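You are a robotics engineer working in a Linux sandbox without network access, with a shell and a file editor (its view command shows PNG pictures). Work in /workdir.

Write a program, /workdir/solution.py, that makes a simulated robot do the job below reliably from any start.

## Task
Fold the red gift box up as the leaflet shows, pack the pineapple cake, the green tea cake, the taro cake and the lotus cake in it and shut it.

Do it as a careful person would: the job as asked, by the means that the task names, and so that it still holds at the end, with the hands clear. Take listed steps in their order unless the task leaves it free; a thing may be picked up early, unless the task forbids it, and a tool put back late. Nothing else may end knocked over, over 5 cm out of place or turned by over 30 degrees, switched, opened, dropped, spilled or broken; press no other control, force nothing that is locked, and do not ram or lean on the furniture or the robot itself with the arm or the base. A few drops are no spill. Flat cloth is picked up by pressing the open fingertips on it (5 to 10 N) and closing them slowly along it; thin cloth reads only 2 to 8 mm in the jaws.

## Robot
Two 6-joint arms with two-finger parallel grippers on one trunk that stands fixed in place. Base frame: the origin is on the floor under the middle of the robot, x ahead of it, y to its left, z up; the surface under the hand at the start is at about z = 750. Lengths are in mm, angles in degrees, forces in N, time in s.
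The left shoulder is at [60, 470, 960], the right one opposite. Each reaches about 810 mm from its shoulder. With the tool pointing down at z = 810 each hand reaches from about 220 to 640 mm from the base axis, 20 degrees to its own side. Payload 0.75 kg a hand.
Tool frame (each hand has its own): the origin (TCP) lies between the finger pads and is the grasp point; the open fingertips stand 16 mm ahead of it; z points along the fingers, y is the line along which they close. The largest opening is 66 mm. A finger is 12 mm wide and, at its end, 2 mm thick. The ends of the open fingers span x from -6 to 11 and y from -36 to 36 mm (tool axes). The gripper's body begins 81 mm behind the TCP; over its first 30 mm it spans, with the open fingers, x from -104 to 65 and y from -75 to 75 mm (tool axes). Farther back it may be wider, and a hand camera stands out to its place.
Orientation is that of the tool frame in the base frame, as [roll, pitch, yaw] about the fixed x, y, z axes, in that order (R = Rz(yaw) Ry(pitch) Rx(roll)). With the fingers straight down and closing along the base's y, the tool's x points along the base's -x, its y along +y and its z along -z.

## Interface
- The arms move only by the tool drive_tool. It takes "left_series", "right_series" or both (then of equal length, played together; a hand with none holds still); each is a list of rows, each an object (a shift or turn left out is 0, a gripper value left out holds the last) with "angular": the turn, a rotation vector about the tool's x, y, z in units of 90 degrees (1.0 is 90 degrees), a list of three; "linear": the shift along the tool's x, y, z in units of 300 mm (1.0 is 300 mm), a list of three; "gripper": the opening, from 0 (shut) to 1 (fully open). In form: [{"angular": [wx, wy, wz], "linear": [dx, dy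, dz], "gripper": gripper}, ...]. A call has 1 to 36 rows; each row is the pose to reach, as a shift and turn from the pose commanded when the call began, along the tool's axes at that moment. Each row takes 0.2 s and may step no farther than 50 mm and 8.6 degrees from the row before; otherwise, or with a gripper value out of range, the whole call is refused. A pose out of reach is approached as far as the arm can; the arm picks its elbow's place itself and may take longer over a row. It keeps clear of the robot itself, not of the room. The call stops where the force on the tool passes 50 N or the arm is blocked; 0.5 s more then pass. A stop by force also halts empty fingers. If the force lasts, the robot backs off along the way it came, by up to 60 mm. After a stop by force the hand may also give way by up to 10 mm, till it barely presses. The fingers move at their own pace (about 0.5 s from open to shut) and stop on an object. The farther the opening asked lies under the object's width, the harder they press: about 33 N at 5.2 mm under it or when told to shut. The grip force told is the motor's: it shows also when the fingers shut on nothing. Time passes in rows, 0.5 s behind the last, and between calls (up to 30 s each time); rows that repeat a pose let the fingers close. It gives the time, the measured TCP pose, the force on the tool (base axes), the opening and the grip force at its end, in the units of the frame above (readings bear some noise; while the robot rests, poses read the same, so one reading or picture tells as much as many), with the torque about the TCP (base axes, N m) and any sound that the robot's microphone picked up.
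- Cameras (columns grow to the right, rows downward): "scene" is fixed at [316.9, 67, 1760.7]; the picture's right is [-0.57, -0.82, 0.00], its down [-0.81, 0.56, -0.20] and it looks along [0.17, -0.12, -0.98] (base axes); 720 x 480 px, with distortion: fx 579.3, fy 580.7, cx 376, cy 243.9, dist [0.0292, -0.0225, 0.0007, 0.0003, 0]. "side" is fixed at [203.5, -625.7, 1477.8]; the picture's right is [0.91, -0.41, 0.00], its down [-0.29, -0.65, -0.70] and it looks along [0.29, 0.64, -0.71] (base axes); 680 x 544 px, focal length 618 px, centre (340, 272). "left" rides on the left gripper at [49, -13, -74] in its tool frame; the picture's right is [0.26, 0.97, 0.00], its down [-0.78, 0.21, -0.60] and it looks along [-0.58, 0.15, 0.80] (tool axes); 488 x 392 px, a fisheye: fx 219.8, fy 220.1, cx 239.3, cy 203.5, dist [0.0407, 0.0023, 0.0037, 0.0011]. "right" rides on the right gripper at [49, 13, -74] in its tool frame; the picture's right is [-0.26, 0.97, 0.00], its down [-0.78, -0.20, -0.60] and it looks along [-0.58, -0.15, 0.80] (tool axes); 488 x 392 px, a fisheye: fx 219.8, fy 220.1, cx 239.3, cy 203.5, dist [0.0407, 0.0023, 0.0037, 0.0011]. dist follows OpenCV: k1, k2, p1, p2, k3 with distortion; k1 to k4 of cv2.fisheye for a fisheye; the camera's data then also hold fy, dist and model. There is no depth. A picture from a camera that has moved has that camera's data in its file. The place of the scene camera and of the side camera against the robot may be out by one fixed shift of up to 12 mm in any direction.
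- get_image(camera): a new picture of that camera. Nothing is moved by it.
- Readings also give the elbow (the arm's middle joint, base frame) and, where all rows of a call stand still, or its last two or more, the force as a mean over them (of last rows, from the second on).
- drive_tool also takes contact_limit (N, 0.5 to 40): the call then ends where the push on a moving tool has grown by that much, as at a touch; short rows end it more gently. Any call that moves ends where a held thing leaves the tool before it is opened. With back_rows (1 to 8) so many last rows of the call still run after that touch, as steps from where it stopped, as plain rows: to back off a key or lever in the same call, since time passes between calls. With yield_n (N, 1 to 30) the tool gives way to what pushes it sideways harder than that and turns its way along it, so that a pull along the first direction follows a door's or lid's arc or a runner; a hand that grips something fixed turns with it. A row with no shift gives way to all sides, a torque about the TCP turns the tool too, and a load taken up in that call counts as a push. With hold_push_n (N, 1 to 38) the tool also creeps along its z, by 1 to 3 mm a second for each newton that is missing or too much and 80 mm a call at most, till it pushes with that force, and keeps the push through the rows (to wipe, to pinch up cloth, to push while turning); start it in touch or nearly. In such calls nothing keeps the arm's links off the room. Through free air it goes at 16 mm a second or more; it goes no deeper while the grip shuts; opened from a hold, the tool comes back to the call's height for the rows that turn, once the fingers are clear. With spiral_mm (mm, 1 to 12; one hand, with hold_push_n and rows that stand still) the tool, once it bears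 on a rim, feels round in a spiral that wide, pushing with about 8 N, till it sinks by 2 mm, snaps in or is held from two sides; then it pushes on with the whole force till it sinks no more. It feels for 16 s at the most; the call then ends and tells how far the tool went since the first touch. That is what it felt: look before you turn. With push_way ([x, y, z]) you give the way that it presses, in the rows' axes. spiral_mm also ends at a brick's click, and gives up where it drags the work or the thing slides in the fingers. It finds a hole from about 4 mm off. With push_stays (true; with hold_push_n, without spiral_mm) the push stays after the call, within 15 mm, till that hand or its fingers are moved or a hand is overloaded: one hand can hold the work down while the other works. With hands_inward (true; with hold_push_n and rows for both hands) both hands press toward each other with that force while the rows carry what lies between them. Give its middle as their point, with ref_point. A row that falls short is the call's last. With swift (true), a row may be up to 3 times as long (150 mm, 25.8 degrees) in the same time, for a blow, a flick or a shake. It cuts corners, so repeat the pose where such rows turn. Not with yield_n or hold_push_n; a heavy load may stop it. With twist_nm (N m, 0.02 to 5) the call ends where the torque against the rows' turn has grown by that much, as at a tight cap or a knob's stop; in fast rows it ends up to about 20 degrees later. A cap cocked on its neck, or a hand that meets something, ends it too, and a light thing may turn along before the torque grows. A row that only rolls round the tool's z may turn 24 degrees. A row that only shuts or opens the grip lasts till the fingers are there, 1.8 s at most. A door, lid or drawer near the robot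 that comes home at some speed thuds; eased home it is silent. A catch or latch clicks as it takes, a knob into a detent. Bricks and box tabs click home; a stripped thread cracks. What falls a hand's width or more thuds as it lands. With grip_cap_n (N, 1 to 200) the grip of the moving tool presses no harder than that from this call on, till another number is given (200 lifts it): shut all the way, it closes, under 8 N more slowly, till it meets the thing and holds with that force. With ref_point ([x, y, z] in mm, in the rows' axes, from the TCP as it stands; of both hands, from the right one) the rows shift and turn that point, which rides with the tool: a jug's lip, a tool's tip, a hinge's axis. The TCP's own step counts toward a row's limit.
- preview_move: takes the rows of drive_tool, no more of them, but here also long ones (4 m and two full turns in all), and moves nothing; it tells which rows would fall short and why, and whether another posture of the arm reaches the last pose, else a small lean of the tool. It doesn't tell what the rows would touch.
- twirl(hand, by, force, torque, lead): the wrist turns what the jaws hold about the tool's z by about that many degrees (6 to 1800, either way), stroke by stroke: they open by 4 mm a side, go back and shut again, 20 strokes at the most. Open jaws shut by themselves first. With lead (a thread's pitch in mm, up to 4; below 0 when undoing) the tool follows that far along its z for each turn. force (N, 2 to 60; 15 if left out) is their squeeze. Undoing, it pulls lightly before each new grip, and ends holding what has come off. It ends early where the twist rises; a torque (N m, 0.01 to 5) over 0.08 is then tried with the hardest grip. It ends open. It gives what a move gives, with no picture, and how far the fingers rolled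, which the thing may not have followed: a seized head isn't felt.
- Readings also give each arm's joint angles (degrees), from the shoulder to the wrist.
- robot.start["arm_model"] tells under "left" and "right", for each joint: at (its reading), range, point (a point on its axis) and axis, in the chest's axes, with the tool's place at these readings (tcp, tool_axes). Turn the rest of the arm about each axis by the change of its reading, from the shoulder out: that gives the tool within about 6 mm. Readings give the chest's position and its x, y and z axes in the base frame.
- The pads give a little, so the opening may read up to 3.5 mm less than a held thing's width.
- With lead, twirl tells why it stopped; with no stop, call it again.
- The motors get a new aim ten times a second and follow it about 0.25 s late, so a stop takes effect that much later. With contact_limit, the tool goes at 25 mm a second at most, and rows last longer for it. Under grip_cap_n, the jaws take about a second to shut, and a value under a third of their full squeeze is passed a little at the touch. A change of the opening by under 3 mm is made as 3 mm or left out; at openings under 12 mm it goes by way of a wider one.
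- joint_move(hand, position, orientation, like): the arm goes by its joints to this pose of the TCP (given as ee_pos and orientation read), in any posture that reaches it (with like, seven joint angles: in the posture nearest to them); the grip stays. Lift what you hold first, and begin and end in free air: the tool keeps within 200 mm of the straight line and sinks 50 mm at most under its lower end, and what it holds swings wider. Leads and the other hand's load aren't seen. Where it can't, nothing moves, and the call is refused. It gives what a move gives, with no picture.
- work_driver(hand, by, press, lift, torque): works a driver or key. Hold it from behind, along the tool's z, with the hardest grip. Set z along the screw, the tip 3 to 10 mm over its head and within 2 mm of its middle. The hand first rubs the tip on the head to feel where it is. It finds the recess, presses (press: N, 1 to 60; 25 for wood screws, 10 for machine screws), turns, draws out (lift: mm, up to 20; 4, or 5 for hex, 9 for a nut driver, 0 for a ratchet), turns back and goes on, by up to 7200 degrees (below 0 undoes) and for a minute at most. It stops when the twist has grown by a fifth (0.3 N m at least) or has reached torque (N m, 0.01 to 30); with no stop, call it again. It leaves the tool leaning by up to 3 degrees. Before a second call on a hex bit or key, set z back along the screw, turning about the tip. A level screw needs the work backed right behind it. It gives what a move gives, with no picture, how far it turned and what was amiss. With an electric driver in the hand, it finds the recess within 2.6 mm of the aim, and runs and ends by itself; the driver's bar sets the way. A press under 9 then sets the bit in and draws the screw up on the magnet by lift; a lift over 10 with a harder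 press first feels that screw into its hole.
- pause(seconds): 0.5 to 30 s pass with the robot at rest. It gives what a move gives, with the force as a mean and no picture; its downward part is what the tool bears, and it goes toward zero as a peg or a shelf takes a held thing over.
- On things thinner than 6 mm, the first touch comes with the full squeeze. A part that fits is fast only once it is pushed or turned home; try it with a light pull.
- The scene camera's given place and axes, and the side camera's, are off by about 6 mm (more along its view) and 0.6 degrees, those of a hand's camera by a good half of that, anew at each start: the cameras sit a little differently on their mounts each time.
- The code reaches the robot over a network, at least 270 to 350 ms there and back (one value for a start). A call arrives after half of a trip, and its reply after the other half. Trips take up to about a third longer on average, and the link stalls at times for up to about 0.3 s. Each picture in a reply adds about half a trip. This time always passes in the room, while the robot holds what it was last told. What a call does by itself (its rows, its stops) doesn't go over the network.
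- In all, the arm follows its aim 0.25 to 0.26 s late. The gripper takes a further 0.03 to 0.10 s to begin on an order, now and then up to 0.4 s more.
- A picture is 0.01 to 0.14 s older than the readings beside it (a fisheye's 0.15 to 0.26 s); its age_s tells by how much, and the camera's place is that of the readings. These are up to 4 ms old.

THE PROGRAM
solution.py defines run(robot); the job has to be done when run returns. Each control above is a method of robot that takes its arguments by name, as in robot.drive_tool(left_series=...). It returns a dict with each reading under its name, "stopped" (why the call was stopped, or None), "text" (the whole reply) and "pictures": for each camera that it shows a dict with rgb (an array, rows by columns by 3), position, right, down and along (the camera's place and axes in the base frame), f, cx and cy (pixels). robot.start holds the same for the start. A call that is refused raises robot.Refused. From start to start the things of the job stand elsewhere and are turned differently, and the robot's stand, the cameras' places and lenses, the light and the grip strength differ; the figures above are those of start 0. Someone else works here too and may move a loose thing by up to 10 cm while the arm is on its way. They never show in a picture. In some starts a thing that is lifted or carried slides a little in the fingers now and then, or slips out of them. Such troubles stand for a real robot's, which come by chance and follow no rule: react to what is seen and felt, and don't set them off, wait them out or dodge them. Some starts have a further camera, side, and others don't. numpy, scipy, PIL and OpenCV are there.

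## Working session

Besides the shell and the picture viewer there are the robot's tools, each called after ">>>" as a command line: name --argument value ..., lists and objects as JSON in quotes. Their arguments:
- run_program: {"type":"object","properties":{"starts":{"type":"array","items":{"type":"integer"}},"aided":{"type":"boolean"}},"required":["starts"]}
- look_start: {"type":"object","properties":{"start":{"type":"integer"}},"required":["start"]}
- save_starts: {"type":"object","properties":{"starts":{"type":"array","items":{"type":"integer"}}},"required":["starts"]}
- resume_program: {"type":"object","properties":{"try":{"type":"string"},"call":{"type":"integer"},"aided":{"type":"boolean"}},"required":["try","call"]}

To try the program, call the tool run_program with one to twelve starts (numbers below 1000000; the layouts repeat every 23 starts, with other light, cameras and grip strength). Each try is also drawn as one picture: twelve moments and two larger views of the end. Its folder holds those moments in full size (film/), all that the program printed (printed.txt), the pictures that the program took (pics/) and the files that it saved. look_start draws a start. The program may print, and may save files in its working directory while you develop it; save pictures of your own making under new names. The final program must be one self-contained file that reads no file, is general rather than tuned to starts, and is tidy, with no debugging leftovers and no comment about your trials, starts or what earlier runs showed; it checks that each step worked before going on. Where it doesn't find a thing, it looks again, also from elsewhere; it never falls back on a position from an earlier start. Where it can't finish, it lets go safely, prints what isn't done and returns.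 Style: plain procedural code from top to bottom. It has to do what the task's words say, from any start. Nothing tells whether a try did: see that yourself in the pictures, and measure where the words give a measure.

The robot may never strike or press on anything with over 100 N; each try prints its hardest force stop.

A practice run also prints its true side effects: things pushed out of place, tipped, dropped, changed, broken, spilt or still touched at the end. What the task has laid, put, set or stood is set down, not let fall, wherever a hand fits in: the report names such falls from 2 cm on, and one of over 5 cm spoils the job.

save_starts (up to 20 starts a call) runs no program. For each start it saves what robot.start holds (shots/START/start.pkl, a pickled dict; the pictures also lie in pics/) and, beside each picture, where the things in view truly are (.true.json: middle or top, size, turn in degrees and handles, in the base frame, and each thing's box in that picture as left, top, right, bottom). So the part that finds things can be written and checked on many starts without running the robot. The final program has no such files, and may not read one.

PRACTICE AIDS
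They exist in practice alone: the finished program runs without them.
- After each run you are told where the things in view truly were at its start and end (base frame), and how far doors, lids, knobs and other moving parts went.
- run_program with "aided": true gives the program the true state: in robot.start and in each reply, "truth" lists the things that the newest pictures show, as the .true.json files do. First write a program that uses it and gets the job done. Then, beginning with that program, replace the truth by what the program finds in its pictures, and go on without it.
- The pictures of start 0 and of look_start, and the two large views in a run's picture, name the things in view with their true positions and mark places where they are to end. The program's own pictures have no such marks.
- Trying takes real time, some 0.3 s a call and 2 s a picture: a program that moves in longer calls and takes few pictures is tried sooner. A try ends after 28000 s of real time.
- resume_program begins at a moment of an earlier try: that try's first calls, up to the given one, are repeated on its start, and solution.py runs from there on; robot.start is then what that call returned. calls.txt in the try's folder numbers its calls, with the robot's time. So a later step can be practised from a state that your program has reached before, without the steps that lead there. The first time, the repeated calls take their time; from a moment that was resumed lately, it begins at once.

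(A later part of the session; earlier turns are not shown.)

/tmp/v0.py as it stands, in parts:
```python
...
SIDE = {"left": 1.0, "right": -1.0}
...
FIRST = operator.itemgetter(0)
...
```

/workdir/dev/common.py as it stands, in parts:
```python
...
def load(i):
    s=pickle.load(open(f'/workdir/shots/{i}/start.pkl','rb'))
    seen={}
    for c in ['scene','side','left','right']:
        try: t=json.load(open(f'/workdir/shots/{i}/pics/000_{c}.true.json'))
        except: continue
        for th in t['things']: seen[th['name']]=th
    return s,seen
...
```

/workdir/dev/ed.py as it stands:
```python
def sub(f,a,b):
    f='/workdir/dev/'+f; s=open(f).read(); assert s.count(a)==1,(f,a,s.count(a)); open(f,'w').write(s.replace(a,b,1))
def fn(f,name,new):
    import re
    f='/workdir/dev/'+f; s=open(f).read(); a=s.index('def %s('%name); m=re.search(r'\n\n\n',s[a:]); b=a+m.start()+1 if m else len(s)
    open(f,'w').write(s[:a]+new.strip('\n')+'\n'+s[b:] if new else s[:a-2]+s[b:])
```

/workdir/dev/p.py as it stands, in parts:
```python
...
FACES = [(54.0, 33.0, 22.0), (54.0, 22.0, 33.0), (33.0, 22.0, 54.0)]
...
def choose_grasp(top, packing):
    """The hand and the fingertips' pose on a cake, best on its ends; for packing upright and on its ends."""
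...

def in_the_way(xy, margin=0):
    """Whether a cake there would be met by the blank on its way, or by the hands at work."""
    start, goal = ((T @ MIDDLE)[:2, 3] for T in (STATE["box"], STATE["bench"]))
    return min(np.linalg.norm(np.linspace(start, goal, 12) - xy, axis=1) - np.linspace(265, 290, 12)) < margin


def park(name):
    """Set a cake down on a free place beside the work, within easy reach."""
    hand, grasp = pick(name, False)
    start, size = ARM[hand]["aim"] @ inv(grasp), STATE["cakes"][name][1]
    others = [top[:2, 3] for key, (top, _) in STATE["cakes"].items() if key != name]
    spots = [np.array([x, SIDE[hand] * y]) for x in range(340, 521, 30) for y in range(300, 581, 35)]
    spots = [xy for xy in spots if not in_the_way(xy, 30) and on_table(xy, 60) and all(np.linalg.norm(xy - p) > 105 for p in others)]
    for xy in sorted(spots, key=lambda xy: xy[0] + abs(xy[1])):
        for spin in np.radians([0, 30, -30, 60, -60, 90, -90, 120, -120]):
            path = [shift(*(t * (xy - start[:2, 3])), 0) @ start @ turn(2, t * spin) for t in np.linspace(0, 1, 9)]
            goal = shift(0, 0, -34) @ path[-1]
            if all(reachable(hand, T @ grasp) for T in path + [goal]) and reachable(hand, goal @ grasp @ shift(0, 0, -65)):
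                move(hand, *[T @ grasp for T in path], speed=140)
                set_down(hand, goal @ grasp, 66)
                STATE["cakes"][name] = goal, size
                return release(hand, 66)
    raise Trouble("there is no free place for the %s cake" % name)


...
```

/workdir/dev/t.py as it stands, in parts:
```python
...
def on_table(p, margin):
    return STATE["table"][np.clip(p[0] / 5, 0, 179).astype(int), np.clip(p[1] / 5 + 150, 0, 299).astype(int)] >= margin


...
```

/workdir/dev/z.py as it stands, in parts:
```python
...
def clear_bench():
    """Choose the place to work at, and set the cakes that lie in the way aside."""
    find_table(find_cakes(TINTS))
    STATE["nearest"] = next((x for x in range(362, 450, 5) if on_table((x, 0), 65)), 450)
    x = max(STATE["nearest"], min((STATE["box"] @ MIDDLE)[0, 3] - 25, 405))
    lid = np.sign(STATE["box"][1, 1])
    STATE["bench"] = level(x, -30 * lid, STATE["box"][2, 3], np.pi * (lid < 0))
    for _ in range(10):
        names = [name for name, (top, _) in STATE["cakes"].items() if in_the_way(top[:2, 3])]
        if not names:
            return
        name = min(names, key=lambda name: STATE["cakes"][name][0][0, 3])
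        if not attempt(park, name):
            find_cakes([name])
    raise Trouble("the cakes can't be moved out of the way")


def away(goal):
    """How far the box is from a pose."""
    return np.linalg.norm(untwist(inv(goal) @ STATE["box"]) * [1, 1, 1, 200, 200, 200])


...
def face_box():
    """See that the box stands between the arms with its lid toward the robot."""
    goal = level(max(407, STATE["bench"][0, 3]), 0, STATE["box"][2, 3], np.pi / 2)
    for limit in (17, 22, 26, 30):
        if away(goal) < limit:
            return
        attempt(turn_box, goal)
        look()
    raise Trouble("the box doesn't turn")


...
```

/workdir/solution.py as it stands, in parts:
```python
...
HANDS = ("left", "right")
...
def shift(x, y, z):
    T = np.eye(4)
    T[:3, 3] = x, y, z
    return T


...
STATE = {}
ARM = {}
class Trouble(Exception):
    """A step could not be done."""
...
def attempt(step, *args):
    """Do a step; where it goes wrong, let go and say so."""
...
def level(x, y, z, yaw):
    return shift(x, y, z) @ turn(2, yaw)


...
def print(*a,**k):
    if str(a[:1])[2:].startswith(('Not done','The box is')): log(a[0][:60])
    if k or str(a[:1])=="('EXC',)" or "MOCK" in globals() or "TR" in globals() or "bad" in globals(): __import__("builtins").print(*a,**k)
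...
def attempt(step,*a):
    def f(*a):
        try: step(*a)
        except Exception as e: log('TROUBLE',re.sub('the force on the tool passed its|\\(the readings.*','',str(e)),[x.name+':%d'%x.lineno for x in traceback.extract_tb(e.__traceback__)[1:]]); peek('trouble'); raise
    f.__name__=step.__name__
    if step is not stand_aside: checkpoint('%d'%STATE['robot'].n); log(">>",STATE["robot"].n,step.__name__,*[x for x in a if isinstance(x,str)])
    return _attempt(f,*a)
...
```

```bash
cd /workdir/dev && cat t.py; cat dbg.py; cat e12.py; cat chk.sh mk.sh t.sh
```

```text
# ---------------------------------------------------------------- placing the hands

UP, AHEAD = np.array([0, 0, 1.0]), np.array([1.0, 0, 0])


def axes(z, x):
    z = unit(z)
    y = unit(np.cross(z, x))
    return np.c_[np.cross(y, z), y, z]


def tool(p, z, x):
    return STATE["box"] @ pose(axes(z, x), p)


HAND_CORNERS = np.array([(x, s * y, z) for s in (1, -1) for x, y, z in
                         ((-30, 75, -97), (22, 75, -97), (-107, 22, -108), (-107, 22, -152), (63, 26, -85), (0, 36, 0))])


def reachable(hand, T):
    """Whether the arm gets there, with the hand clear of the robot's own platform."""
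    corners = apply(T, HAND_CORNERS)
    if np.any((corners[:, 0] < 224) & (corners[:, 2] < 860)):
        return False
    try:
        return joints_for(hand, T)[4] > np.radians(15)
    except Trouble:
        return False


def leaning(hand, p, least=20, trail=(0, 0, 0)):
    """A fingertip pose at p with the hand leaning to its own side, as little as the reach allows, and toward trail."""
    for tilt in range(least, 56, 5):
        for ahead in (0, 0.2, 0.4):
            T = pose(axes(np.subtract([ahead, -SIDE[hand] * np.tan(np.radians(tilt)), -1], trail), -AHEAD), p)
            if T[2, 2] < -0.67 and reachable(hand, shift(8, -8 * SIDE[hand], -5) @ T) and reachable(hand, shift(0, 0, 40) @ T):
                return T
    return None


def watching(hand):
    """A posture beside the box from which the hand's camera sees all of it."""
    middle = STATE["box"][:3, 3]
    eye = np.array([middle[0] - 30, middle[1] + 230 * SIDE[hand], middle[2] + 270])
    view = axes(middle + [0, 0, 30] - eye, -SIDE[hand] * AHEAD)
    return joints_for(hand, pose(view, eye) @ turn(0, np.radians(-12)) @ inv(ARM[hand]["mount"]))


def stand_aside():
    rows = {hand: swing(hand, watching(hand), 66) for hand in HANDS}
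    send({hand: rows[hand] + rows[hand][-1:] for hand in HANDS})
    for hand in HANDS:
        if ARM[hand]["guessed"]:
            jump(hand, watching(hand))


def look(*groups):
    """Stand aside, take a picture with every camera, and bring the model of the box up to date."""
    if not attempt(stand_aside):
        stand_aside()
    STATE["pics"] = [snap(name) for name in HANDS + tuple(STATE["fixed"])]
    return update_box(STATE["pics"], groups)


def find_table(pics):
    """Map how far each place lies inside the table's edge."""
    z = STATE["box"][2, 3]
    pale = sum(from_above(pic, np.float32(redness(pic)[1].min(2) > 0.6), z, 5.0) for pic in pics)
    plan = cv2.morphologyEx(np.uint8(pale > 1.5), cv2.MORPH_OPEN, np.ones((7, 7)))
    hull = cv2.fillConvexPoly(np.zeros_like(plan), cv2.convexHull(cv2.findNonZero(plan)), 1)
    STATE["table"] = 5.0 * cv2.distanceTransform(hull, cv2.DIST_L2, 5)


def on_table(p, margin):
    return STATE["table"][np.clip(p[0] / 5, 0, 179).astype(int), np.clip(p[1] / 5 + 150, 0, 299).astype(int)] >= margin


MIDDLE = shift(0, 42, 0)


def drag_blank(goal):
    """Drag the flat blank toward a pose, with the fingertips of both hands pressed on it."""
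    spots = [(u, v) for v, wide in ((-80, 110), (-30, 180), (30, 180), (80, 110), (130, 70), (175, 100), (235, 50))
             for u in np.linspace(-wide, wide, 1 + wide // 20)]
    start = STATE["box"] @ MIDDLE
    way = untwist(inv(start) @ goal @ MIDDLE)
    for share in (1, 0.7, 0.5, 0.35, 0.2):
        path = [start @ twist(way * share * t) @ inv(MIDDLE) for t in np.linspace(0, 1, 7)]
        tracks = [np.array([apply(T, [u, v, CARD + 1]) for T in path]) for u, v in spots]
        tracks = [P for P in tracks if all(295 < p[0] < max(goal[0, 3] + 160, start[0, 3] + 60) and on_table(p, 20) for p in P)]
        usable = [[P for P in tracks if all(leaning(hand, p) is not None for p in P)] for hand in HANDS]
        pairs = [(np.min(P[:, 1] - Q[:, 1]), P, Q) for P in usable[0] for Q in usable[1]]
        apart, *pair = max(pairs, key=lambda pair: pair[0], default=[0])
        if apart > 170:
            break
    else:
        raise Trouble("the flat box can't be reached with both hands")
    poses = {hand: [leaning(hand, p) for p in P] for hand, P in zip(HANDS, pair)}
    send({hand: swing(hand, joints_for(hand, shift(0, 0, 40) @ poses[hand][0]), 0) for hand in HANDS})
    send({hand: route(hand, poses[hand][:1], 50) + route(hand, poses[hand][:1], force=-8 * UP) for hand in HANDS})
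    send({hand: [(command_for(hand, blend(A, B, t), 2 * unit(B[:3, 3] - A[:3, 3]) - 8 * UP), 0)
                 for A, B in zip(poses[hand], poses[hand][1:]) for t in (0.33, 0.67, 1)] for hand in HANDS}, contact_limit=30)
    send({hand: route(hand, [poses[hand][-1]]) + route(hand, [shift(0, 0, 40) @ poses[hand][-1]]) for hand in HANDS})
    STATE["box"] = path[-1]


def make_pushes():
    """Strokes of a fingertip against the blank's edge: its track, and the shift and turn of the blank's middle.

    Places are complex numbers in the blank's own axes; each stroke has nine steps."""
    half = [(0 - 96j, 1j), (45 - 107j, 1j), (95 - 104j, 1j), (152 - 51j, 1j), (183 - 49j, 1j), (152 + 51j, -1j), (183 + 49j, -1j),
            (0 + 258j, -1j), (38 + 258j, -1j), (135 - 72j, -1), (135 + 72j, -1), (200 - 33j, -1), (200, -1), (200 + 33j, -1),
            (120 + 171j, -1), (72 + 223j, -1)]
    pushes = []
    for point, inward in half + [(-np.conj(point), -np.conj(inward)) for point, inward in half]:
        for slant, length in itertools.product((-0.12, 0.01, 0.12), (20, 35, 55, 80, 110, 150)):
            lever, way = point - 42j - 4 * inward, inward * np.exp(1j * slant)
            spin = (np.conj(lever) * way).imag / 135 ** 2
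            turns = np.exp(1j * spin * np.linspace(0, length, 9) / abs(way + 1j * spin * lever))
            shifts = way * (turns - 1) / (1j * spin)
            pushes.append([shifts + turns * lever - 9 * inward * (np.arange(9) == 0), shifts, turns])
    return np.transpose(pushes, (1, 0, 2))


PUSHES = make_pushes()
CORNERS = np.array([complex(u, v - 42) for outline in OUTLINES.values() for u, v in outline if np.hypot(u, v - 42) > 165])


def rate_pushes(place, facing, goal, farthest):
    """For each stroke from a pose of the blank: how far from the goal it ends, its hand, its track and its end."""
    track, middle, turns = place + facing * PUSHES[0], place + facing * PUSHES[1], facing * PUSHES[2]
    aim = np.clip(middle[:, -1].real, STATE["nearest"], goal[0, 3]) + 1j * goal[1, 3]
    miss = np.hypot(np.abs(middle[:, -1] - aim), 200 * np.angle(turns[:, -1] / complex(*goal[:2, 0])))
    miss += 2 * np.maximum(0, STATE["nearest"] - middle[:, -1].real)
    free = on_table((track.real, track.imag), 15) & (track.real > 292) & (track.real < farthest + 150)
    free &= on_table((middle.real, middle.imag), np.linspace(15, 45, 9)) & (middle.real < farthest + 20)
    for top, _ in STATE["cakes"].values():
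        cake = (complex(*top[:2, 3]) - middle[:, 2::2]) / turns[:, 2::2]
        free[:, 2::2] &= np.abs(cake[..., None] - CORNERS).min(2) > 45
        free &= np.abs(track - complex(*top[:2, 3])) > 60
    ease = []
    for hand in HANDS:
        ray = track - complex(60, 470 * SIDE[hand])
        outward = np.diff(np.abs(ray)) / np.abs(np.diff(ray))
        ease.append(np.minimum(0.6 - outward.max(1), (680 - np.abs(ray).max(1)) / 200))
    miss[~free.all(1) | (np.max(ease, 0) < 0)] = np.inf
    return miss, np.argmax(ease, 0), track, middle[:, -1], turns[:, -1]


def push_blank(goal):
    """Push the flat blank by its edge toward a pose, with the first of the few strokes that lead nearest.

    The fingertips trail behind the hand, so that they don't wedge against the table."""
    start, goal = STATE["box"] @ MIDDLE, goal @ MIDDLE
    farthest = max(start[0, 3], goal[0, 3] + 25)
    miss, hands, tracks, places, facings = rate_pushes(complex(*start[:2, 3]), complex(*start[:2, 0]), goal, farthest)
    plans = beam = [(miss[i], i, places[i], facings[i]) for i in np.argsort(miss)[:max(1, np.isfinite(miss).sum())]]
    for toll in (14, 24, 32):
        longer = []
        for _, first, *end in beam:
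            further, _, _, *ends = rate_pushes(*end, goal, farthest)
            longer += [(further[i] + toll, first, ends[0][i], ends[1][i]) for i in np.argsort(further)[:6]]
        beam = sorted(longer, key=FIRST)[:100]
        plans = plans + beam
    strokes = list(dict.fromkeys(plan[1] for plan in sorted(plans, key=lambda plan: plan[0] + 0.1 * miss[plan[1]])))
    for best, trail in itertools.product(strokes[:12], (0.4, 0.2, 0)):
        hand = HANDS[hands[best]]
        points = np.array([(p.real, p.imag, start[2, 3]) for p in tracks[best]])
        way = unit(points[-1] - points[0])
        poses = [leaning(hand, p, 0, trail * way) for p in points]
        if np.isfinite(miss[best]) and all(T is not None for T in poses):
            break
    else:
        raise Trouble("the flat box is out of reach")
    poses = [shift(0, 0, 5 * abs(T[2, 0]) - 1) @ T for T in poses]
    send({hand: swing(hand, joints_for(hand, shift(0, 0, 40) @ poses[0]), 0), other(hand): swing(other(hand), HOME)})
    move(hand, poses[0], speed=40, force=-1.5 * UP)
    move(hand, *poses, speed=25, force=1.5 * (way - UP), contact_limit=20)
    move(hand, shift(0, 0, 40) @ poses[-1])
    STATE["box"] = level(places[best].real, places[best].imag, start[2, 3], np.angle(facings[best])) @ inv(MIDDLE)

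# ---- debug helpers
import pickle, time, traceback
def log(*a):
    with open('log.txt','a') as f: __import__('builtins').print(*a,file=f)
np.set_printoptions(suppress=True,linewidth=200,precision=1)
SHORT={'front wall':'front','back wall':'back','lid':'lid','tuck flap':'tuck'}
for _s,_n in (('right','+'),('left','-')):
    for _a,_b in (('outer wall','outer'),('wall top','top'),('inner wall','inner'),('front ear','fear'),('back ear','bear'),('lid wing','wing')): SHORT[_s+' '+_a]=_b+_n
class Counted:
    def __init__(s,r,n=0): s.r=r; s.n=n; s.start=r.start; s.truth={}; s.Refused=getattr(r,"Refused",KeyError)
    def __getattr__(s,k):
        def f(**kw):
            s.n+=1; r=getattr(s.r,k)(**kw)
            if k in('drive_tool','joint_move','pause'):
                for l in r['text'].splitlines():
                    if not l.startswith(('clock','left_','right_','chest','left joints allow','right joints allow','stops so far')): log('   !',s.n,l)
            if k=='get_image':
                for t in r.get('truth',[]): s.truth[t['name']]=t
            return r
        return f
def checkpoint(name):
    st={k:v for k,v in STATE.items() if k not in('robot','views','pics')}
    pickle.dump((st,ARM,STATE['robot'].n),open(name+'.ck','wb')); name.isdigit() or log("CHECKPOINT",name,"call",STATE["robot"].n)
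def restore(robot,path):
    st,arm,n=pickle.load(open('/workdir/runs/'+path+'.ck','rb')); STATE.update(st); ARM.update(arm); STATE['robot']=Counted(robot,n); STATE['views']=[]; STATE.setdefault('loose',{n for n in STATE['folds'] if n not in STATE.get('latched',[]) and n[:3]!='top'}); STATE['folds']={**FLAT,**STATE['folds']}; STATE['carrying']=False; STATE.setdefault('nearest',362); STATE['talk']=0; [a.setdefault('guessed',False) for a in ARM.values()]
_k=[0]; _last={}
def peek(label,cams=('left','right','scene','side'),pics=None,extra=None):
    rb=STATE['robot']; ims=[]
    if not pics: rb.truth={}; pics=[snap(c) for c in cams if c in HANDS or c in STATE['fixed']]
    pics=[{k:v for k,v in p.items() if k not in('red','even','votes')} for p in pics]
    for p in pics:
        im=p['rgb']; c=p['name']
        if c not in HANDS:
            m=apply(inv(p['pose'])@STATE['box'],[0,30,50]); u=project(p,m); s=400/(p['f']*400/m[2])
            im=cv2.warpAffine(im,np.array([[s,0,240-s*u[0]],[0,s,196-s*u[1]]]),(480,392),flags=cv2.INTER_CUBIC)
        ims.append((255*(im/255.)**0.7).astype(np.uint8))
    im=np.ascontiguousarray(np.hstack(ims)); cv2.putText(im,'%d %s'%(_k[0],label),(5,20),0,0.7,(0,0,255),2)
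    cv2.imwrite('pk%02d.png'%_k[0],im[...,::-1])
    T=rb.truth; b=T.get('red gift box')
    pickle.dump((pics,T,{k:v for k,v in STATE.items() if k in('box','folds')},{h:(tip_pose(h),ARM[h]['q'],ARM[h]['grip']) for h in HANDS},extra),open('pk%02d.pkl'%_k[0],'wb'))
    log('#%d %s:'%(_k[0],label),' '.join('%s=%.0f'%x for x in sorted((SHORT[n[13:]],t['now']) for n,t in T.items() if 'now' in t and abs(t['now']-_last.get(n,0))>1.5)), '| box',b and '%d %d %d %d t%d'%(*b['centre'],b['yaw'],b['tilt'])); _k[0]+=1
    _last.update({n:t['now'] for n,t in T.items() if 'now' in t and abs(t['now']-_last.get(n,0))>1.5})
def where(h,label=''):
    with open('wh.pkl','ab') as f: pickle.dump((h,label,solve_joints(h,ARM[h]['command']),ARM[h]['q'],STATE['reply'][h+'_contact_force'],STATE['reply'][h+'_torque']),f)
    B=STATE['box']; r=STATE['reply']
    log('  ',label,h[0],'at',(inv(B)@tip_pose(h))[:3,3],'aim',(inv(B)@ARM[h]['aim'])[:3,3],'F',np.array(r[h+'_contact_force'])@B[:3,:3],'w',r[h+'_grip_width'])
def print(*a,**k):
    if str(a[:1])[2:].startswith(('Not done','The box is')): log(a[0][:60])
    if k or str(a[:1])=="('EXC',)" or "MOCK" in globals() or "TR" in globals() or "bad" in globals(): __import__("builtins").print(*a,**k)
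real_run=run
def run(robot):
    try: main(robot)
    except Exception: log(traceback.format_exc()[-700:]); print('EXC')
    checkpoint('end')
_look=look
def look(*s):
    if 'MOCK' in globals():
        send({h:swing(h,watching(h),66) for h in HANDS}); return 1
    rb=STATE['robot']; rb.truth={}; before=(STATE['box'],dict(STATE['folds'])); t0=time.process_time(); r=_look(*s); B=STATE['box']
    log('look %.2f (%.0fs) box'%(r,time.process_time()-t0),B[:3,3],'%.1f'%np.degrees(np.arctan2(B[1,0],B[0,0])),'moved',untwist(inv(before[0])@B)[[0,1,5]]*[1,1,57.3],' '.join('%s=%.0f'%(n,a) for n,a in sorted(STATE['folds'].items()) if abs(a)>2))
    peek('look',pics=STATE['pics'],extra=(before,s)); return r
_send0=send
def send(commands,**o):
    k=STATE.get('talk')
    if not k: return _send0(commands,**o)
    n=max(map(len,commands.values()))
    for i in range(0,n,k):
        _send0({h:r[min(i,len(r)-1):i+k] for h,r in commands.items()},**o)
        for h in commands: where(h)
        if STATE.get('cams'): peek('t',STATE['cams'])
def traced(f,show=lambda r:''):
    def g(*a,**k):
        r=f(*a,**k); log('>',f.__name__,*[x for x in a if isinstance(x,str)],show(r),'call',STATE['robot'].n); return r
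    g.__name__=f.__name__; return g
_attempt=attempt
def attempt(step,*a):
    def f(*a):
        try: step(*a)
        except Exception as e: log('TROUBLE',re.sub('the force on the tool passed its|\\(the readings.*','',str(e)),[x.name+':%d'%x.lineno for x in traceback.extract_tb(e.__traceback__)[1:]]); peek('trouble'); raise
    f.__name__=step.__name__
    if step is not stand_aside: checkpoint('%d'%STATE['robot'].n); log(">>",STATE["robot"].n,step.__name__,*[x for x in a if isinstance(x,str)])
    return _attempt(f,*a)
survey=traced(survey,str)
def cake_err(name,fit):
    t=STATE['robot'].truth.get(name+' cake')
    if not fit: return 'None'
    if not t: return str(fit[0][:2,3])
    return '%s err %s %.0f %s'%(fit[0][:2,3].round(),fit[0][:2,3]-t['centre'][:2],(np.degrees(np.arctan2(fit[0][1,0],fit[0][0,0]))-t['yaw']+90)%180-90,'' if fit[1]==FACES[0] else fit[1])
def lean(p): return {k:v for k,v in p.items() if k not in('red','even','votes')}
_find_cakes=find_cakes
def find_cakes(names):
    t=time.process_time(); pics=_find_cakes(names)
    log('found (%.0fs, %d pics)'%(time.process_time()-t,len(pics)),*[n[0]+cake_err(n,STATE['cakes'][n]) for n in names])
    pickle.dump(([lean(p) for p in pics],STATE['box'],STATE['robot'].truth),open('over%d.pkl'%STATE['robot'].n,'wb')); return pics
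_check_cake=check_cake
def check_cake(pic,name,xy,reach=22):
    r=_check_cake(pic,name,xy,reach)
    if reach==22:
        log('  near',name,cake_err(name,r and r[1:])); pickle.dump((lean(pic),name,xy,STATE['box'],STATE['robot'].truth),open('near%d.pkl'%STATE['robot'].n,'wb'))
    return r
_latch=latch_side
def latch_side(hand,n):
    log('>> w',STATE['reply'][hand+'_grip_width']); checkpoint('%d'%STATE['robot'].n); _latch(hand,n)
def auto(robot,runs):
    t=lambda r:float(open('/workdir/runs/%s/calls.txt'%r.split('/')[0]).read().splitlines()[int(r.split('/')[1])-1].split()[1])
    r=min(runs,key=lambda r:abs(t(r)-robot.start['clock'])); log(r); restore(robot,r)
_lg=let_go
def let_go(h,*a):
    if traceback.extract_stack()[-2].name=='press_lid': where(h,'lid')
    _lg(h,*a)
def folds_now(label,h,n):
    rb=STATE['robot']; rb.truth={}
    for c in ('scene',)+HANDS: snap(c)
    t={SHORT[k[13:]]:v['now'] for k,v in rb.truth.items() if 'now' in v}; b=rb.truth.get('red gift box'); B=STATE['box']; r=STATE['reply']
    log('=',label,' '.join('%s=%.0f'%(k[:2],t[k]) for k in ['front','back']+[x+n for x in('outer','top','inner')] if k in t),b and '|%d %d %d t%d'%(*b['centre'],b['tilt']),(inv(B)@(tip_pose(h)-ARM[h]['aim']))[:3,3],'F',(np.array(r[h+'_contact_force'])@B[:3,:3]).round(),'w',r[h+'_grip_width'])
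def lid_now(label,cams=('scene',)+HANDS):
    rb=STATE['robot']; rb.truth={}; pics=[snap(c) for c in cams]
    t={SHORT[k[13:]]:v['now'] for k,v in rb.truth.items() if 'now' in v}; B=STATE['box']; r=STATE['reply']
    c=[rb.truth.get('red gift box %s wall top'%s,{}).get('centre',[0])[0] for s in('right','left')]
    log('=',label,' '.join('%s=%.0f'%(k[:2],t[k]) for k in ('lid','tuck','front') if k in t),'x%d/%d'%tuple(c),*['%s F%s'%((tip_pose(h)-ARM[h]['aim'])[:3,3].round().astype(int),np.round(r[h+'_contact_force']).astype(int)) for h in HANDS],'w',r['left_grip_width'])
    return pics
def main(robot):
    real_run(Counted(robot))
#!/bin/bash
cd /workdir/dev; ./mk.sh e24.py; python3 lint.py; python3 mock.py | grep -i "trouble\|error\|EXC\|line " | head; ./mk.sh ${1:-e12.py}
#!/bin/bash
cd /workdir/dev; cat k.py b.py m.py c.py v.py t.py $(ls -U s.py p.py l.py z.py 2>/dev/null) dbg.py $1 > ../solution.py; python3 -m py_compile ../solution.py
#!/bin/bash
# troubles and outcome of every start of a run: t.sh 109
for d in /workdir/runs/$1_*; do echo "== ${d##*/} sides $(grep -c '^>> [0-9]* work_side' $d/log.txt) lids $(grep -c '^>> [0-9]* work_lid' $d/log.txt) steps $(grep -c '^>> [0-9]' $d/log.txt) $(grep '^>> w' $d/log.txt | tr -d '>\n')"; grep "TROUBLE\|^The box\|^Not\|Error\|crack\|thud" $d/log.txt | sed "s/; the commanded pose[^[]*/ /; s/, 'send:[0-9]*'//g; s/, 'move:[0-9]*'//g" | cut -c1-170; done
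```

```bash
cd /workdir/dev && grep -l "park\|in_the_way" an*.py; cat an51.py; cat ed.py; ls /workdir/runs | tail -30 | tr '\n' ' '; cat mock.py | head -60
```

```text
an51.py
an6.py
import common,os,sys
exec(open('/workdir/solution.py').read() if len(sys.argv)<2 else open(sys.argv[1]).read()); exec(open('psim.py').read())
import builtins; print=builtins.print
send=lambda *a,**k:0; swing=lambda *a,**k:[]
TR=[]
def move(h,*poses,**k):
    if len(poses)>3: TR.append([T[:3,3] for T in poses])
if not os.path.exists('/tmp/lay.pkl'):
  L=[]
  for i in range(23):
    s,T=common.load(i); b=T['red gift box']
    STATE['box']=level(*b['centre'][:2],b['centre'][2]-1.5,np.radians(b['yaw']))
    pics=[dict(p,pose=camera_pose(p)) for n,p in s['pictures'].items()]; sc=dict(s['pictures']['scene']); sc['pose']=camera_pose(sc)
    find_table(pics+[sc]); L.append((STATE['box'],STATE['table'],T))
  pickle.dump(L,open('/tmp/lay.pkl','wb'))
L=pickle.load(open('/tmp/lay.pkl','rb'))
def drag_blank(goal): STATE['box']=goal
def look():
    global true
    if TR:
        M=true@MIDDLE; tr=np.array([complex(*apply(inv(M),p)[:2]) for p in TR.pop()])+complex(*rng.normal(size=2))*2+complex(*rng.normal(size=2))*3*np.linspace(0,1,9)
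        p,t=sim_push(tr,*par); true=M@level(p.real,p.imag,0,np.angle(t))@inv(MIDDLE); N.append(1)
    STATE['box']=true
def attempt(f,*a):
    try: f(*a); return True
    except Trouble: return False
tot=[]; t0=time.time()
for i,(B0,tab,T) in enumerate(L):
  out=[]
  for seed in range(5):
    rng=np.random.default_rng(i*10+seed); par=(rng.uniform(125,145),rng.uniform(.07,.25),5,1j*rng.uniform(-5,10)); N=[]
    for h in HANDS: ARM[h]=dict(base=np.eye(4),offsets=np.zeros(6))
    true=STATE['box']=B0@level(*rng.normal(size=2)*8,0,rng.normal()*.06); STATE['table']=tab
    STATE["nearest"] = next((x for x in range(362, 450, 5) if on_table((x, 0), 65)), 450)
    x = max(STATE["nearest"], min((STATE["box"] @ MIDDLE)[0, 3] - 25, 405)); lid = np.sign(STATE["box"][1, 1])
    STATE["bench"] = level(x, -30 * lid, STATE["box"][2, 3], np.pi * (lid < 0))
    STATE['cakes']={n:(level(*t['centre'],0),0) for n,t in T.items() if 'cake' in n and not in_the_way(t['centre'][:2])}
    ok=attempt(place_blank); d=inv(STATE['bench'])@true; g=STATE['bench']
    a=away(shift(np.clip(true[0, 3], STATE["nearest"], g[0, 3]) - g[0, 3], 0, 0) @ g)
    out.append('%s n%d x%d y%d a%d m%d'%('ok' if ok else 'FAIL',len(N),true[0,3],d[1,3],np.degrees(np.arctan2(d[1,0],d[0,0])),a)); tot.append((ok,len(N),a,true[0,3]))
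  if any(not t[0] or t[1]>9 or t[3]<325 for t in tot[-5:]): print(i,B0[:2,3],round(np.degrees(np.arctan2(B0[1,0],B0[0,0]))),STATE['nearest'],out,flush=True)
tot=np.array(tot); print('ok',tot[:,0].mean(),'n',tot[:,1].mean(),'>40',(tot[:,2]>40).sum(),'x<340',(tot[:,3]<340).sum(),'%.0fs'%(time.time()-t0))
def sub(f,a,b):
    f='/workdir/dev/'+f; s=open(f).read(); assert s.count(a)==1,(f,a,s.count(a)); open(f,'w').write(s.replace(a,b,1))
def fn(f,name,new):
    import re
    f='/workdir/dev/'+f; s=open(f).read(); a=s.index('def %s('%name); m=re.search(r'\n\n\n',s[a:]); b=a+m.start()+1 if m else len(s)
    open(f,'w').write(s[:a]+new.strip('\n')+'\n'+s[b:] if new else s[:a-2]+s[b:])
164_start1029 165_start1022 166_start1029 167_start1030 167_start1031 167_start1032 167_start1033 167_start1034 167_start1035 167_start1036 167_start1037 167_start1038 167_start1039 168_start1030 168_start1040 168_start1041 168_start1042 168_start1043 168_start1044 168_start1045 168_start1046 168_start1047 168_start1048 168_start1049 168_start1050 169_start1041 170_start1041 171_start1047 172_start1047 173_start1049 import os,sys
os.makedirs('/tmp/mock',exist_ok=True); os.chdir('/tmp/mock')
exec(open('/workdir/solution.py').read()); exec(open('/workdir/dev/geo.py').read())
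MOCK=True
class Mock:
    start={}; n=0; Refused=KeyError
    def drive_tool(s,**k): return {'stopped':None,'text':''}
    pause=drive_tool
def note(r):
    for h in HANDS: ARM[h]['q']=ARM[h]['wanted']; r[h+'_contact_force']=[0,0,0]; r[h+'_grip_width']=max(8,ARM[h]['grip'])
    STATE['reply']=r
    return r
_send=send; _cf=command_for; _Q={}; _ims=[]
def command_for(h,T,f):
    C=_cf(h,T,f); _Q[C.tobytes()]=ARM[h]['wanted']; return C
def send(commands,**o):
    n=max(map(len,commands.values())); worst={}
    for i in sorted(set(range(0,n,2))|{n-1}):
        S={}
        for h in HANDS:
            if h in commands: C,g=commands[h][min(i,len(commands[h])-1)]; S[h]=arm_solids(h,_Q[C.tobytes()],g)
            else: S[h]=arm_solids(h,ARM[h]['wanted'],ARM[h]['grip'])
        res={'hands':(gap(S['left'],S['right']),10)}
        for h in commands:
            res['plat '+h]=(gap(S[h],PLAT),25)
            body=[s for s in S[h] if not s[0].startswith('fing')]
            res['table '+h]=(min((round(apply(T,s[0])[:,2].min()-STATE['box'][2,3]),k) for k,T,s in body),26)
            res['box '+h]=(gap(body,box_solids(STATE['folds'])),5)
            if any(f.name in('look','go') for f in traceback.extract_stack()): res['fing '+h]=(gap(S[h],box_solids(STATE['folds'])),10)
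        for k,(g,lim) in res.items():
            if g[0]<lim and g<worst.get(k,(1e9,)): worst[k]=g+(f'{i+1}/{n}',)
    if worst: print('  WARN',[f'{f.name}:{f.lineno}' for f in traceback.extract_stack()[1:-1] if f.name not in('move',)],worst)
    _send(commands,**o)
log=print; checkpoint=lambda n:0; where=lambda *a:0
def peek(l,*a):
    if 'v' in sys.argv: print(l,*[np.degrees(ARM[h]['q']).round() for h in HANDS])
    if l in sys.argv:
        S=sum((arm_solids(h,ARM[h]['wanted'],ARM[h]['grip']) for h in HANDS),[])+box_solids(STATE['folds'])
        _ims.append(np.hstack([draw(S,e) for e in ([0,0,1],[0,-1,.25],[1,.1,.3])]))
try: main(Mock()); print('mock ok')
except Exception: print(traceback.format_exc()[-900:])
if _ims: cv2.imwrite('/workdir/v/mock.png',np.vstack(_ims))
```

```bash
cd /workdir/dev && cp p.py p_v2.py && cat > /tmp/e.py <<'EOF'
from ed import *
fn('p.py','in_the_way','''
def in_the_way(xy, margin=0):
    """Whether a cake there would be met by the blank on its way, or by the hands as they work at its sides."""
    start, goal = ((T @ MIDDLE)[:2, 3] for T in (STATE["box"], STATE["bench"]))
    from_blank = min(np.linalg.norm(np.linspace(start, goal, 12) - xy, axis=1) - np.linspace(265, 290, 12))
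    from_hands = np.hypot(xy[0] + 20 - facing()[0, 3], abs(xy[1]) - 320) - 80
    return from_blank < margin or from_hands < margin / 2
''')
sub('z.py','''    goal = level(max(407, STATE["bench"][0, 3]), 0, STATE["box"][2, 3], np.pi / 2)
    for limit in (17, 22, 26, 30):
        if away(goal) < limit:
            return
        attempt(turn_box, goal)''','''    for limit in (17, 22, 26, 30):
        if away(facing()) < limit:
            return
        attempt(turn_box, facing())''')
sub('t.py','''MIDDLE = shift(0, 42, 0)
''','''def facing():
    """Where the box stands while its sides are folded: between the arms, with its lid toward the robot."""
    return level(max(407, STATE["bench"][0, 3]), 0, STATE["box"][2, 3], np.pi / 2)


MIDDLE = shift(0, 42, 0)
''')
sub('z.py','''    """See that the box stands between the arms with its lid toward the robot."""
''','')
EOF
PYTHONPATH=. python3 /tmp/e.py; grep -n "facing" t.py | head; ./mk.sh e12.py
cat > an53.py <<'EOF'
import common,os,sys
exec(open('/workdir/solution.py').read())
import builtins; print=builtins.print
L=pickle.load(open('/tmp/lay.pkl','rb'))
def old(xy,margin=0):
    start, goal = ((T @ MIDDLE)[:2, 3] for T in (STATE["box"], STATE["bench"]))
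    return min(np.linalg.norm(np.linspace(start, goal, 12) - xy, axis=1) - np.linspace(265, 290, 12)) < margin
send=lambda *a,**k:0; swing=lambda *a,**k:[]; move=send; set_down=send; release=send
def pick(name,packing):
    top,size=STATE['cakes'][name]; c=choose_grasp(top,packing)
    if c is None: raise Trouble('reach')
    h,g=c; ARM[h]['aim']=shift(0,0,34)@top@g; return c
for i,(B0,tab,T) in enumerate(L):
    for h in HANDS: ARM[h]=dict(base=np.eye(4),offsets=np.zeros(6))
    STATE['box']=B0; STATE['table']=tab
    STATE["nearest"] = next((x for x in range(362, 450, 5) if on_table((x, 0), 65)), 450)
    x = max(STATE["nearest"], min((STATE["box"] @ MIDDLE)[0, 3] - 25, 405)); lid = np.sign(STATE["box"][1, 1])
    STATE["bench"] = level(x, -30 * lid, STATE["box"][2, 3], np.pi * (lid < 0))
    STATE['cakes']={n:(level(*t['centre'][:2],t['centre'][2]+11,np.radians(t['yaw'])),FACES[0]) for n,t in T.items() if 'cake' in n}
    out=[]
    for n,(top,_) in sorted(STATE['cakes'].items(),key=lambda kv:kv[1][0][0,3]):
        xy=top[:2,3]
        if in_the_way(xy):
            try: park(n); r='%d,%d'%tuple(STATE['cakes'][n][0][:2,3])+('' if choose_grasp(STATE['cakes'][n][0],True) else ' NOPACK')
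            except Trouble as e: r='FAIL '+str(e)[:12]
            out.append('%s(%d,%d)->%s'%('' if old(xy) else 'NEW',*xy,r))
        else:
            r=''
            if choose_grasp(top,True) is None:
                try: park(n); r='=>%d,%d'%tuple(STATE['cakes'][n][0][:2,3])+('' if choose_grasp(STATE['cakes'][n][0],True) else ' NOPACK'); del STATE['cakes'][n]
                except Trouble as e: r='FAIL '+str(e)[:12]
            out.append('(%d,%d)'%tuple(xy)+r)
    print(i,'x%d'%x,*out)
EOF
python3 an53.py
```

```text
80:def facing():
136:def rate_pushes(place, facing, goal, farthest):
138:    track, middle, turns = place + facing * PUSHES[0], place + facing * PUSHES[1], facing * PUSHES[2]
163:    miss, hands, tracks, places, facings = rate_pushes(complex(*start[:2, 3]), complex(*start[:2, 0]), goal, farthest)
164:    plans = beam = [(miss[i], i, places[i], facings[i]) for i in np.argsort(miss)[:max(1, np.isfinite(miss).sum())]]
187:    STATE["box"] = level(places[best].real, places[best].imag, start[2, 3], np.angle(facings[best])) @ inv(MIDDLE)
0 x395 (505,-383) (509,319) (537,-279)->340,-405 (607,136)->430,405
1 x405 (378,407)->340,440 (389,-126)->490,-300 (504,407)->370,545 (570,-81)->FAIL there is no 
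2 x395 (324,535) (367,406) (414,-206)->340,-405 (595,-188)->490,-300
3 x362 (291,-192)->340,-405 (337,352)->340,405 (413,-248)->520,-300 (457,338)->490,370
4 x377 NEW(350,337)->340,405 (405,-479) (561,-367) (604,150)->490,335
5 x362 (287,-253)->340,-405 NEW(386,324)->340,405 (473,276) (537,-143)->520,-300
6 x405 (369,-386)->340,-440 (513,206)->340,405 (588,127)->490,335 (606,-351)
7 x394 (296,235)->520,300 NEW(373,391)->340,405 (378,-290)->340,-405 (631,-230)=>490,-335
8 x362 (340,262)->520,300 NEW(385,-346)->340,-405 (495,-254)->490,-335 (547,113)->430,405
9 x362 (307,-188)->490,-300 (398,380)->340,440 (450,-161)->460,-405 (498,358)->460,440
10 x371 (305,324) (434,206)->340,440 (466,-296) (537,-450)
11 x369 (311,386)->340,475 NEW(335,-302)->490,-335 (493,-225)->FAIL there is no  (538,401)
12 x387 (283,-105)->340,-405 (322,255)->340,405 (416,259)->490,335 (494,-397)
13 x362 (366,-259)->340,-405 NEW(367,319)->340,405 (503,-405) (561,215)->520,300
14 x385 (355,192)->340,405 (358,-408) NEW(440,-352)->520,-300 (555,318)
15 x362 NEW(319,355)->340,405 (359,-400) (531,-360) (546,19)->490,300
16 x403 (522,362) (572,295)->340,405 (611,-94)->490,-300 (655,-180)=>430,-405
17 x381 (356,-219)->340,-405 NEW(415,-295)->520,-300 (463,370) (503,246)->340,405
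18 x376 (275,-227)->340,-405 (449,216)->340,405 (458,-402) (522,307)
19 x362 (372,193)->340,405 NEW(403,-350)->340,-405 (423,-209)->490,-300 (584,120)->520,300
20 x405 (399,-216)->340,-405 NEW(451,363)->490,335 (608,274) (672,-222)=>490,-300
21 x372 (311,292)->340,405 (426,-216)->340,-405 NEW(440,-312)->490,-300 (508,267)->490,335
22 x405 (367,468) (472,367)->490,440 (489,-266) (620,-178)->430,-405
```

```bash
cd /workdir/dev && cat > /tmp/e.py <<'EOF'
from ed import *
fn('p.py','in_the_way','''
def clearance(xy):
    """How far a cake there keeps from the blank on its way, and from the hands as they work at its sides."""
    start, goal = ((T @ MIDDLE)[:2, 3] for T in (STATE["box"], STATE["bench"]))
    from_blank = np.linalg.norm(np.linspace(start, goal, 12) - xy, axis=1) - np.linspace(265, 290, 12)
    return min(*from_blank, np.hypot(xy[0] + 20 - folding_place()[0, 3], abs(xy[1]) - 318) - 65)
''')
sub('p.py','''    spots = [np.array([x, SIDE[hand] * y]) for x in range(340, 521, 30) for y in range(300, 581, 35)]
    spots = [xy for xy in spots if not in_the_way(xy, 30) and on_table(xy, 60) and all(np.linalg.norm(xy - p) > 105 for p in others)]
    for xy in sorted(spots, key=lambda xy: xy[0] + abs(xy[1])):
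''','''    spots = []
    for xy in map(np.array, itertools.product(range(320, 581, 20), SIDE[hand] * np.arange(260, 581, 20))):
        room = min(clearance(xy), *(np.linalg.norm(xy - p) - 75 for p in others), 30)
        if room > 8 and on_table(xy, 60):
            spots.append((abs(xy[0] - 345) + abs(xy[1]) - 10 * room, xy))
    for _, xy in sorted(spots, key=FIRST):
''')
sub('t.py','def facing():','def folding_place():')
sub('z.py','away(facing())','away(folding_place())')
sub('z.py','turn_box, facing())','turn_box, folding_place())')
sub('z.py','if in_the_way(top[:2, 3])]','if clearance(top[:2, 3]) < 0]')
EOF
PYTHONPATH=. python3 /tmp/e.py; ./mk.sh e12.py; sed -i 's/if in_the_way(xy):/if clearance(xy)<0:/' an53.py; sed -i "s/not in_the_way(t\['centre'\]\[:2\])/clearance(t['centre'][:2])>0/" an51.py; python3 an53.py
```

```text
0 x395 (505,-383) (509,319) (537,-279)->340,-400 (607,136)->400,420
1 x405 (378,407)->340,440 (389,-126)->480,-300 (504,407)->340,560 (570,-81)->580,-260
2 x395 (324,535) (367,406) (414,-206)->340,-400 (595,-188)->480,-300
3 x362 (291,-192)->340,-400 (337,352)->340,400 (413,-248)->500,-300 (457,338)->460,380
4 x377 NEW(350,337)->340,400 (405,-479) (561,-367) (604,150)->480,320
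5 x362 (287,-253)->340,-400 NEW(386,324)->340,400 (473,276) (537,-143)->500,-300
6 x405 (369,-386)->340,-420 (513,206)->340,400 (588,127)->480,340 (606,-351)
7 x394 (296,235)->500,300 (373,391) (378,-290)->340,-400 (631,-230)=>480,-320
8 x362 (340,262)->380,420 NEW(385,-346)->340,-400 (495,-254)->480,-340 (547,113)->500,300
9 x362 (307,-188)->500,-280 (398,380)->340,440 (450,-161)->320,-380 (498,358)->460,420
10 x371 (305,324) (434,206)->360,420 (466,-296) (537,-450)
11 x369 (311,386)->340,460 NEW(335,-302)->480,-340 (493,-225)->580,-260 (538,401)
12 x387 (283,-105)->340,-400 (322,255)->340,400 (416,259)->480,320 (494,-397)
13 x362 (366,-259)->340,-400 NEW(367,319)->340,400 (503,-405) (561,215)->500,300
14 x385 (355,192)->340,400 (358,-408) NEW(440,-352)->480,-320 (555,318)
15 x362 (319,355) (359,-400) (531,-360) (546,19)->500,280
16 x403 (522,362) (572,295)->340,400 (611,-94)->480,-300 (655,-180)=>400,-420
17 x381 (356,-219)->340,-400 NEW(415,-295)->480,-320 (463,370) (503,246)->340,400
18 x376 (275,-227)->340,-400 (449,216)->340,400 (458,-402) (522,307)
19 x362 (372,193)->340,400 NEW(403,-350)->340,-400 (423,-209)->500,-280 (584,120)->500,300
20 x405 (399,-216)->340,-400 (451,363) (608,274) (672,-222)=>480,-300
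21 x372 (311,292)->340,400 (426,-216)->340,-400 NEW(440,-312)->480,-300 (508,267)->480,320
22 x405 (367,468) (472,367)->480,440 (489,-266) (620,-178)->440,-400
```

```bash
cd /workdir/dev && cat e59.py; cat ../runs/170_start1041/log.txt | cut -c1-260 | head -70
```

```text
def main(robot):
    auto(robot,RUNS)
    for name,(start,cap) in zip(('pineapple','green tea','taro','lotus'),VARS):
        top,size=STATE['cakes'][name]; h,grasp=choose_grasp(top,False)
        send({h: swing(h, joints_for(h, top@grasp@shift(0,0,-80)), 66), other(h): swing(other(h), HOME)}); settle(h,2)
        fit=check_cake(snap(h),name,top[:2,3]); seen=fit[1]@turn(2,np.pi*(fit[1][:2,0]@top[:2,0]<0))
        move(h,seen@grasp@shift(0,0,-28),grip=50); move(h,grip=64 if start<64 else start); settle(h); move(h,seen@grasp,speed=40); settle(h)
        def g(ws,**o): return robot.drive_tool(**{h+'_series':[{'gripper':w/66} for w in ws]},**o)
        def s(r): return '%.1f/%.0f%s%s'%(r[h+'_grip_width']-50,r[h+'_finger_force'],'C'*('crack' in r['text']),'S'*bool(r['stopped']))
        out=[]; op=set(); ts=[]
        for i in range(30):
            r=g([start]*2,grip_cap_n=200); op.add(round(r[h+'_grip_width'])); a=g([0,0],grip_cap_n=cap); c=g([0]*8); ts.append(a['clock']-r['clock'])
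            out.append(s(a)+('>'+s(c) if abs(a[h+'_grip_width']-c[h+'_grip_width'])>.25 or s(c)[-1] in 'CS' else ''))
            if 'C' in out[-1]: break
        log(name[0],abs(grasp[0,1]).round(),start,op,cap,'t%.1f/%.1f'%(np.median(ts),ts[-1]),'n',len(out),' '.join(out))
        g([66,66]); move(h,seen@grasp@shift(0,0,-80),grip=66)
RUNS=['168_start1041/54']
VARS=[(64,1.5),(58,1.5),(65,1),(64,1)]
168_start1041/54
  near pineapple [518.8 205. ]
p 1.0 64 {64, 63} 1.5 t2.0/1.8 n 30 2.1/4 2.1/3 2.5/2 2.1/2 2.1/3 2.1/3 2.1/3 2.5/2 2.1/3 2.8/2 2.5/2 2.8/1 1.8/4 2.5/2 1.8/3 1.8/4>2.1/3 2.5/1 2.1/2 2.8/2 2.5/2 2.8/2 2.5/2 2.8/2 2.5/3 2.8/2 2.5/2 2.8/1 2.5/2 3.1/1 2.5/2
  near green tea [593.  123.8]
g 0.0 58 {57, 58} 1.5 t3.0/3.0 n 30 -18.6/4 -18.0/2 -18.3/2 -18.3/3 -18.3/4 -18.3/3 -18.6/3 -18.3/2 -19.0/4 -18.6/2 -18.3/1 -18.6/2 -18.6/3 -18.6/2 -18.6/2 -19.0/2 -18.6/1 -18.6/2 -18.3/1 -19.0/3 -18.6/2 -19.3/4 -19.0/1 -18.6/1 -19.6/4 -19.6/4 -19.6/4 -19.6/4 
  near taro [ 370.6 -389.8]
t 1.0 65 {65} 1 t2.0/2.5 n 6 3.1/1>3.5/1 2.8/2 3.1/0 2.8/2 2.1/2 -0.5/0>-3.5/3C
  near lotus [ 610.6 -353.6]
l 1.0 64 {64} 1 t2.0/1.8 n 15 2.1/3 2.1/3 2.1/3 2.1/3 2.1/3 2.1/3 2.1/3 2.1/4 2.5/2 0.2/9>0.5/3 1.5/0>1.8/1 1.2/1 1.5/1 1.5/0 -0.2/6>-2.8/4C
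CHECKPOINT end call 100
```

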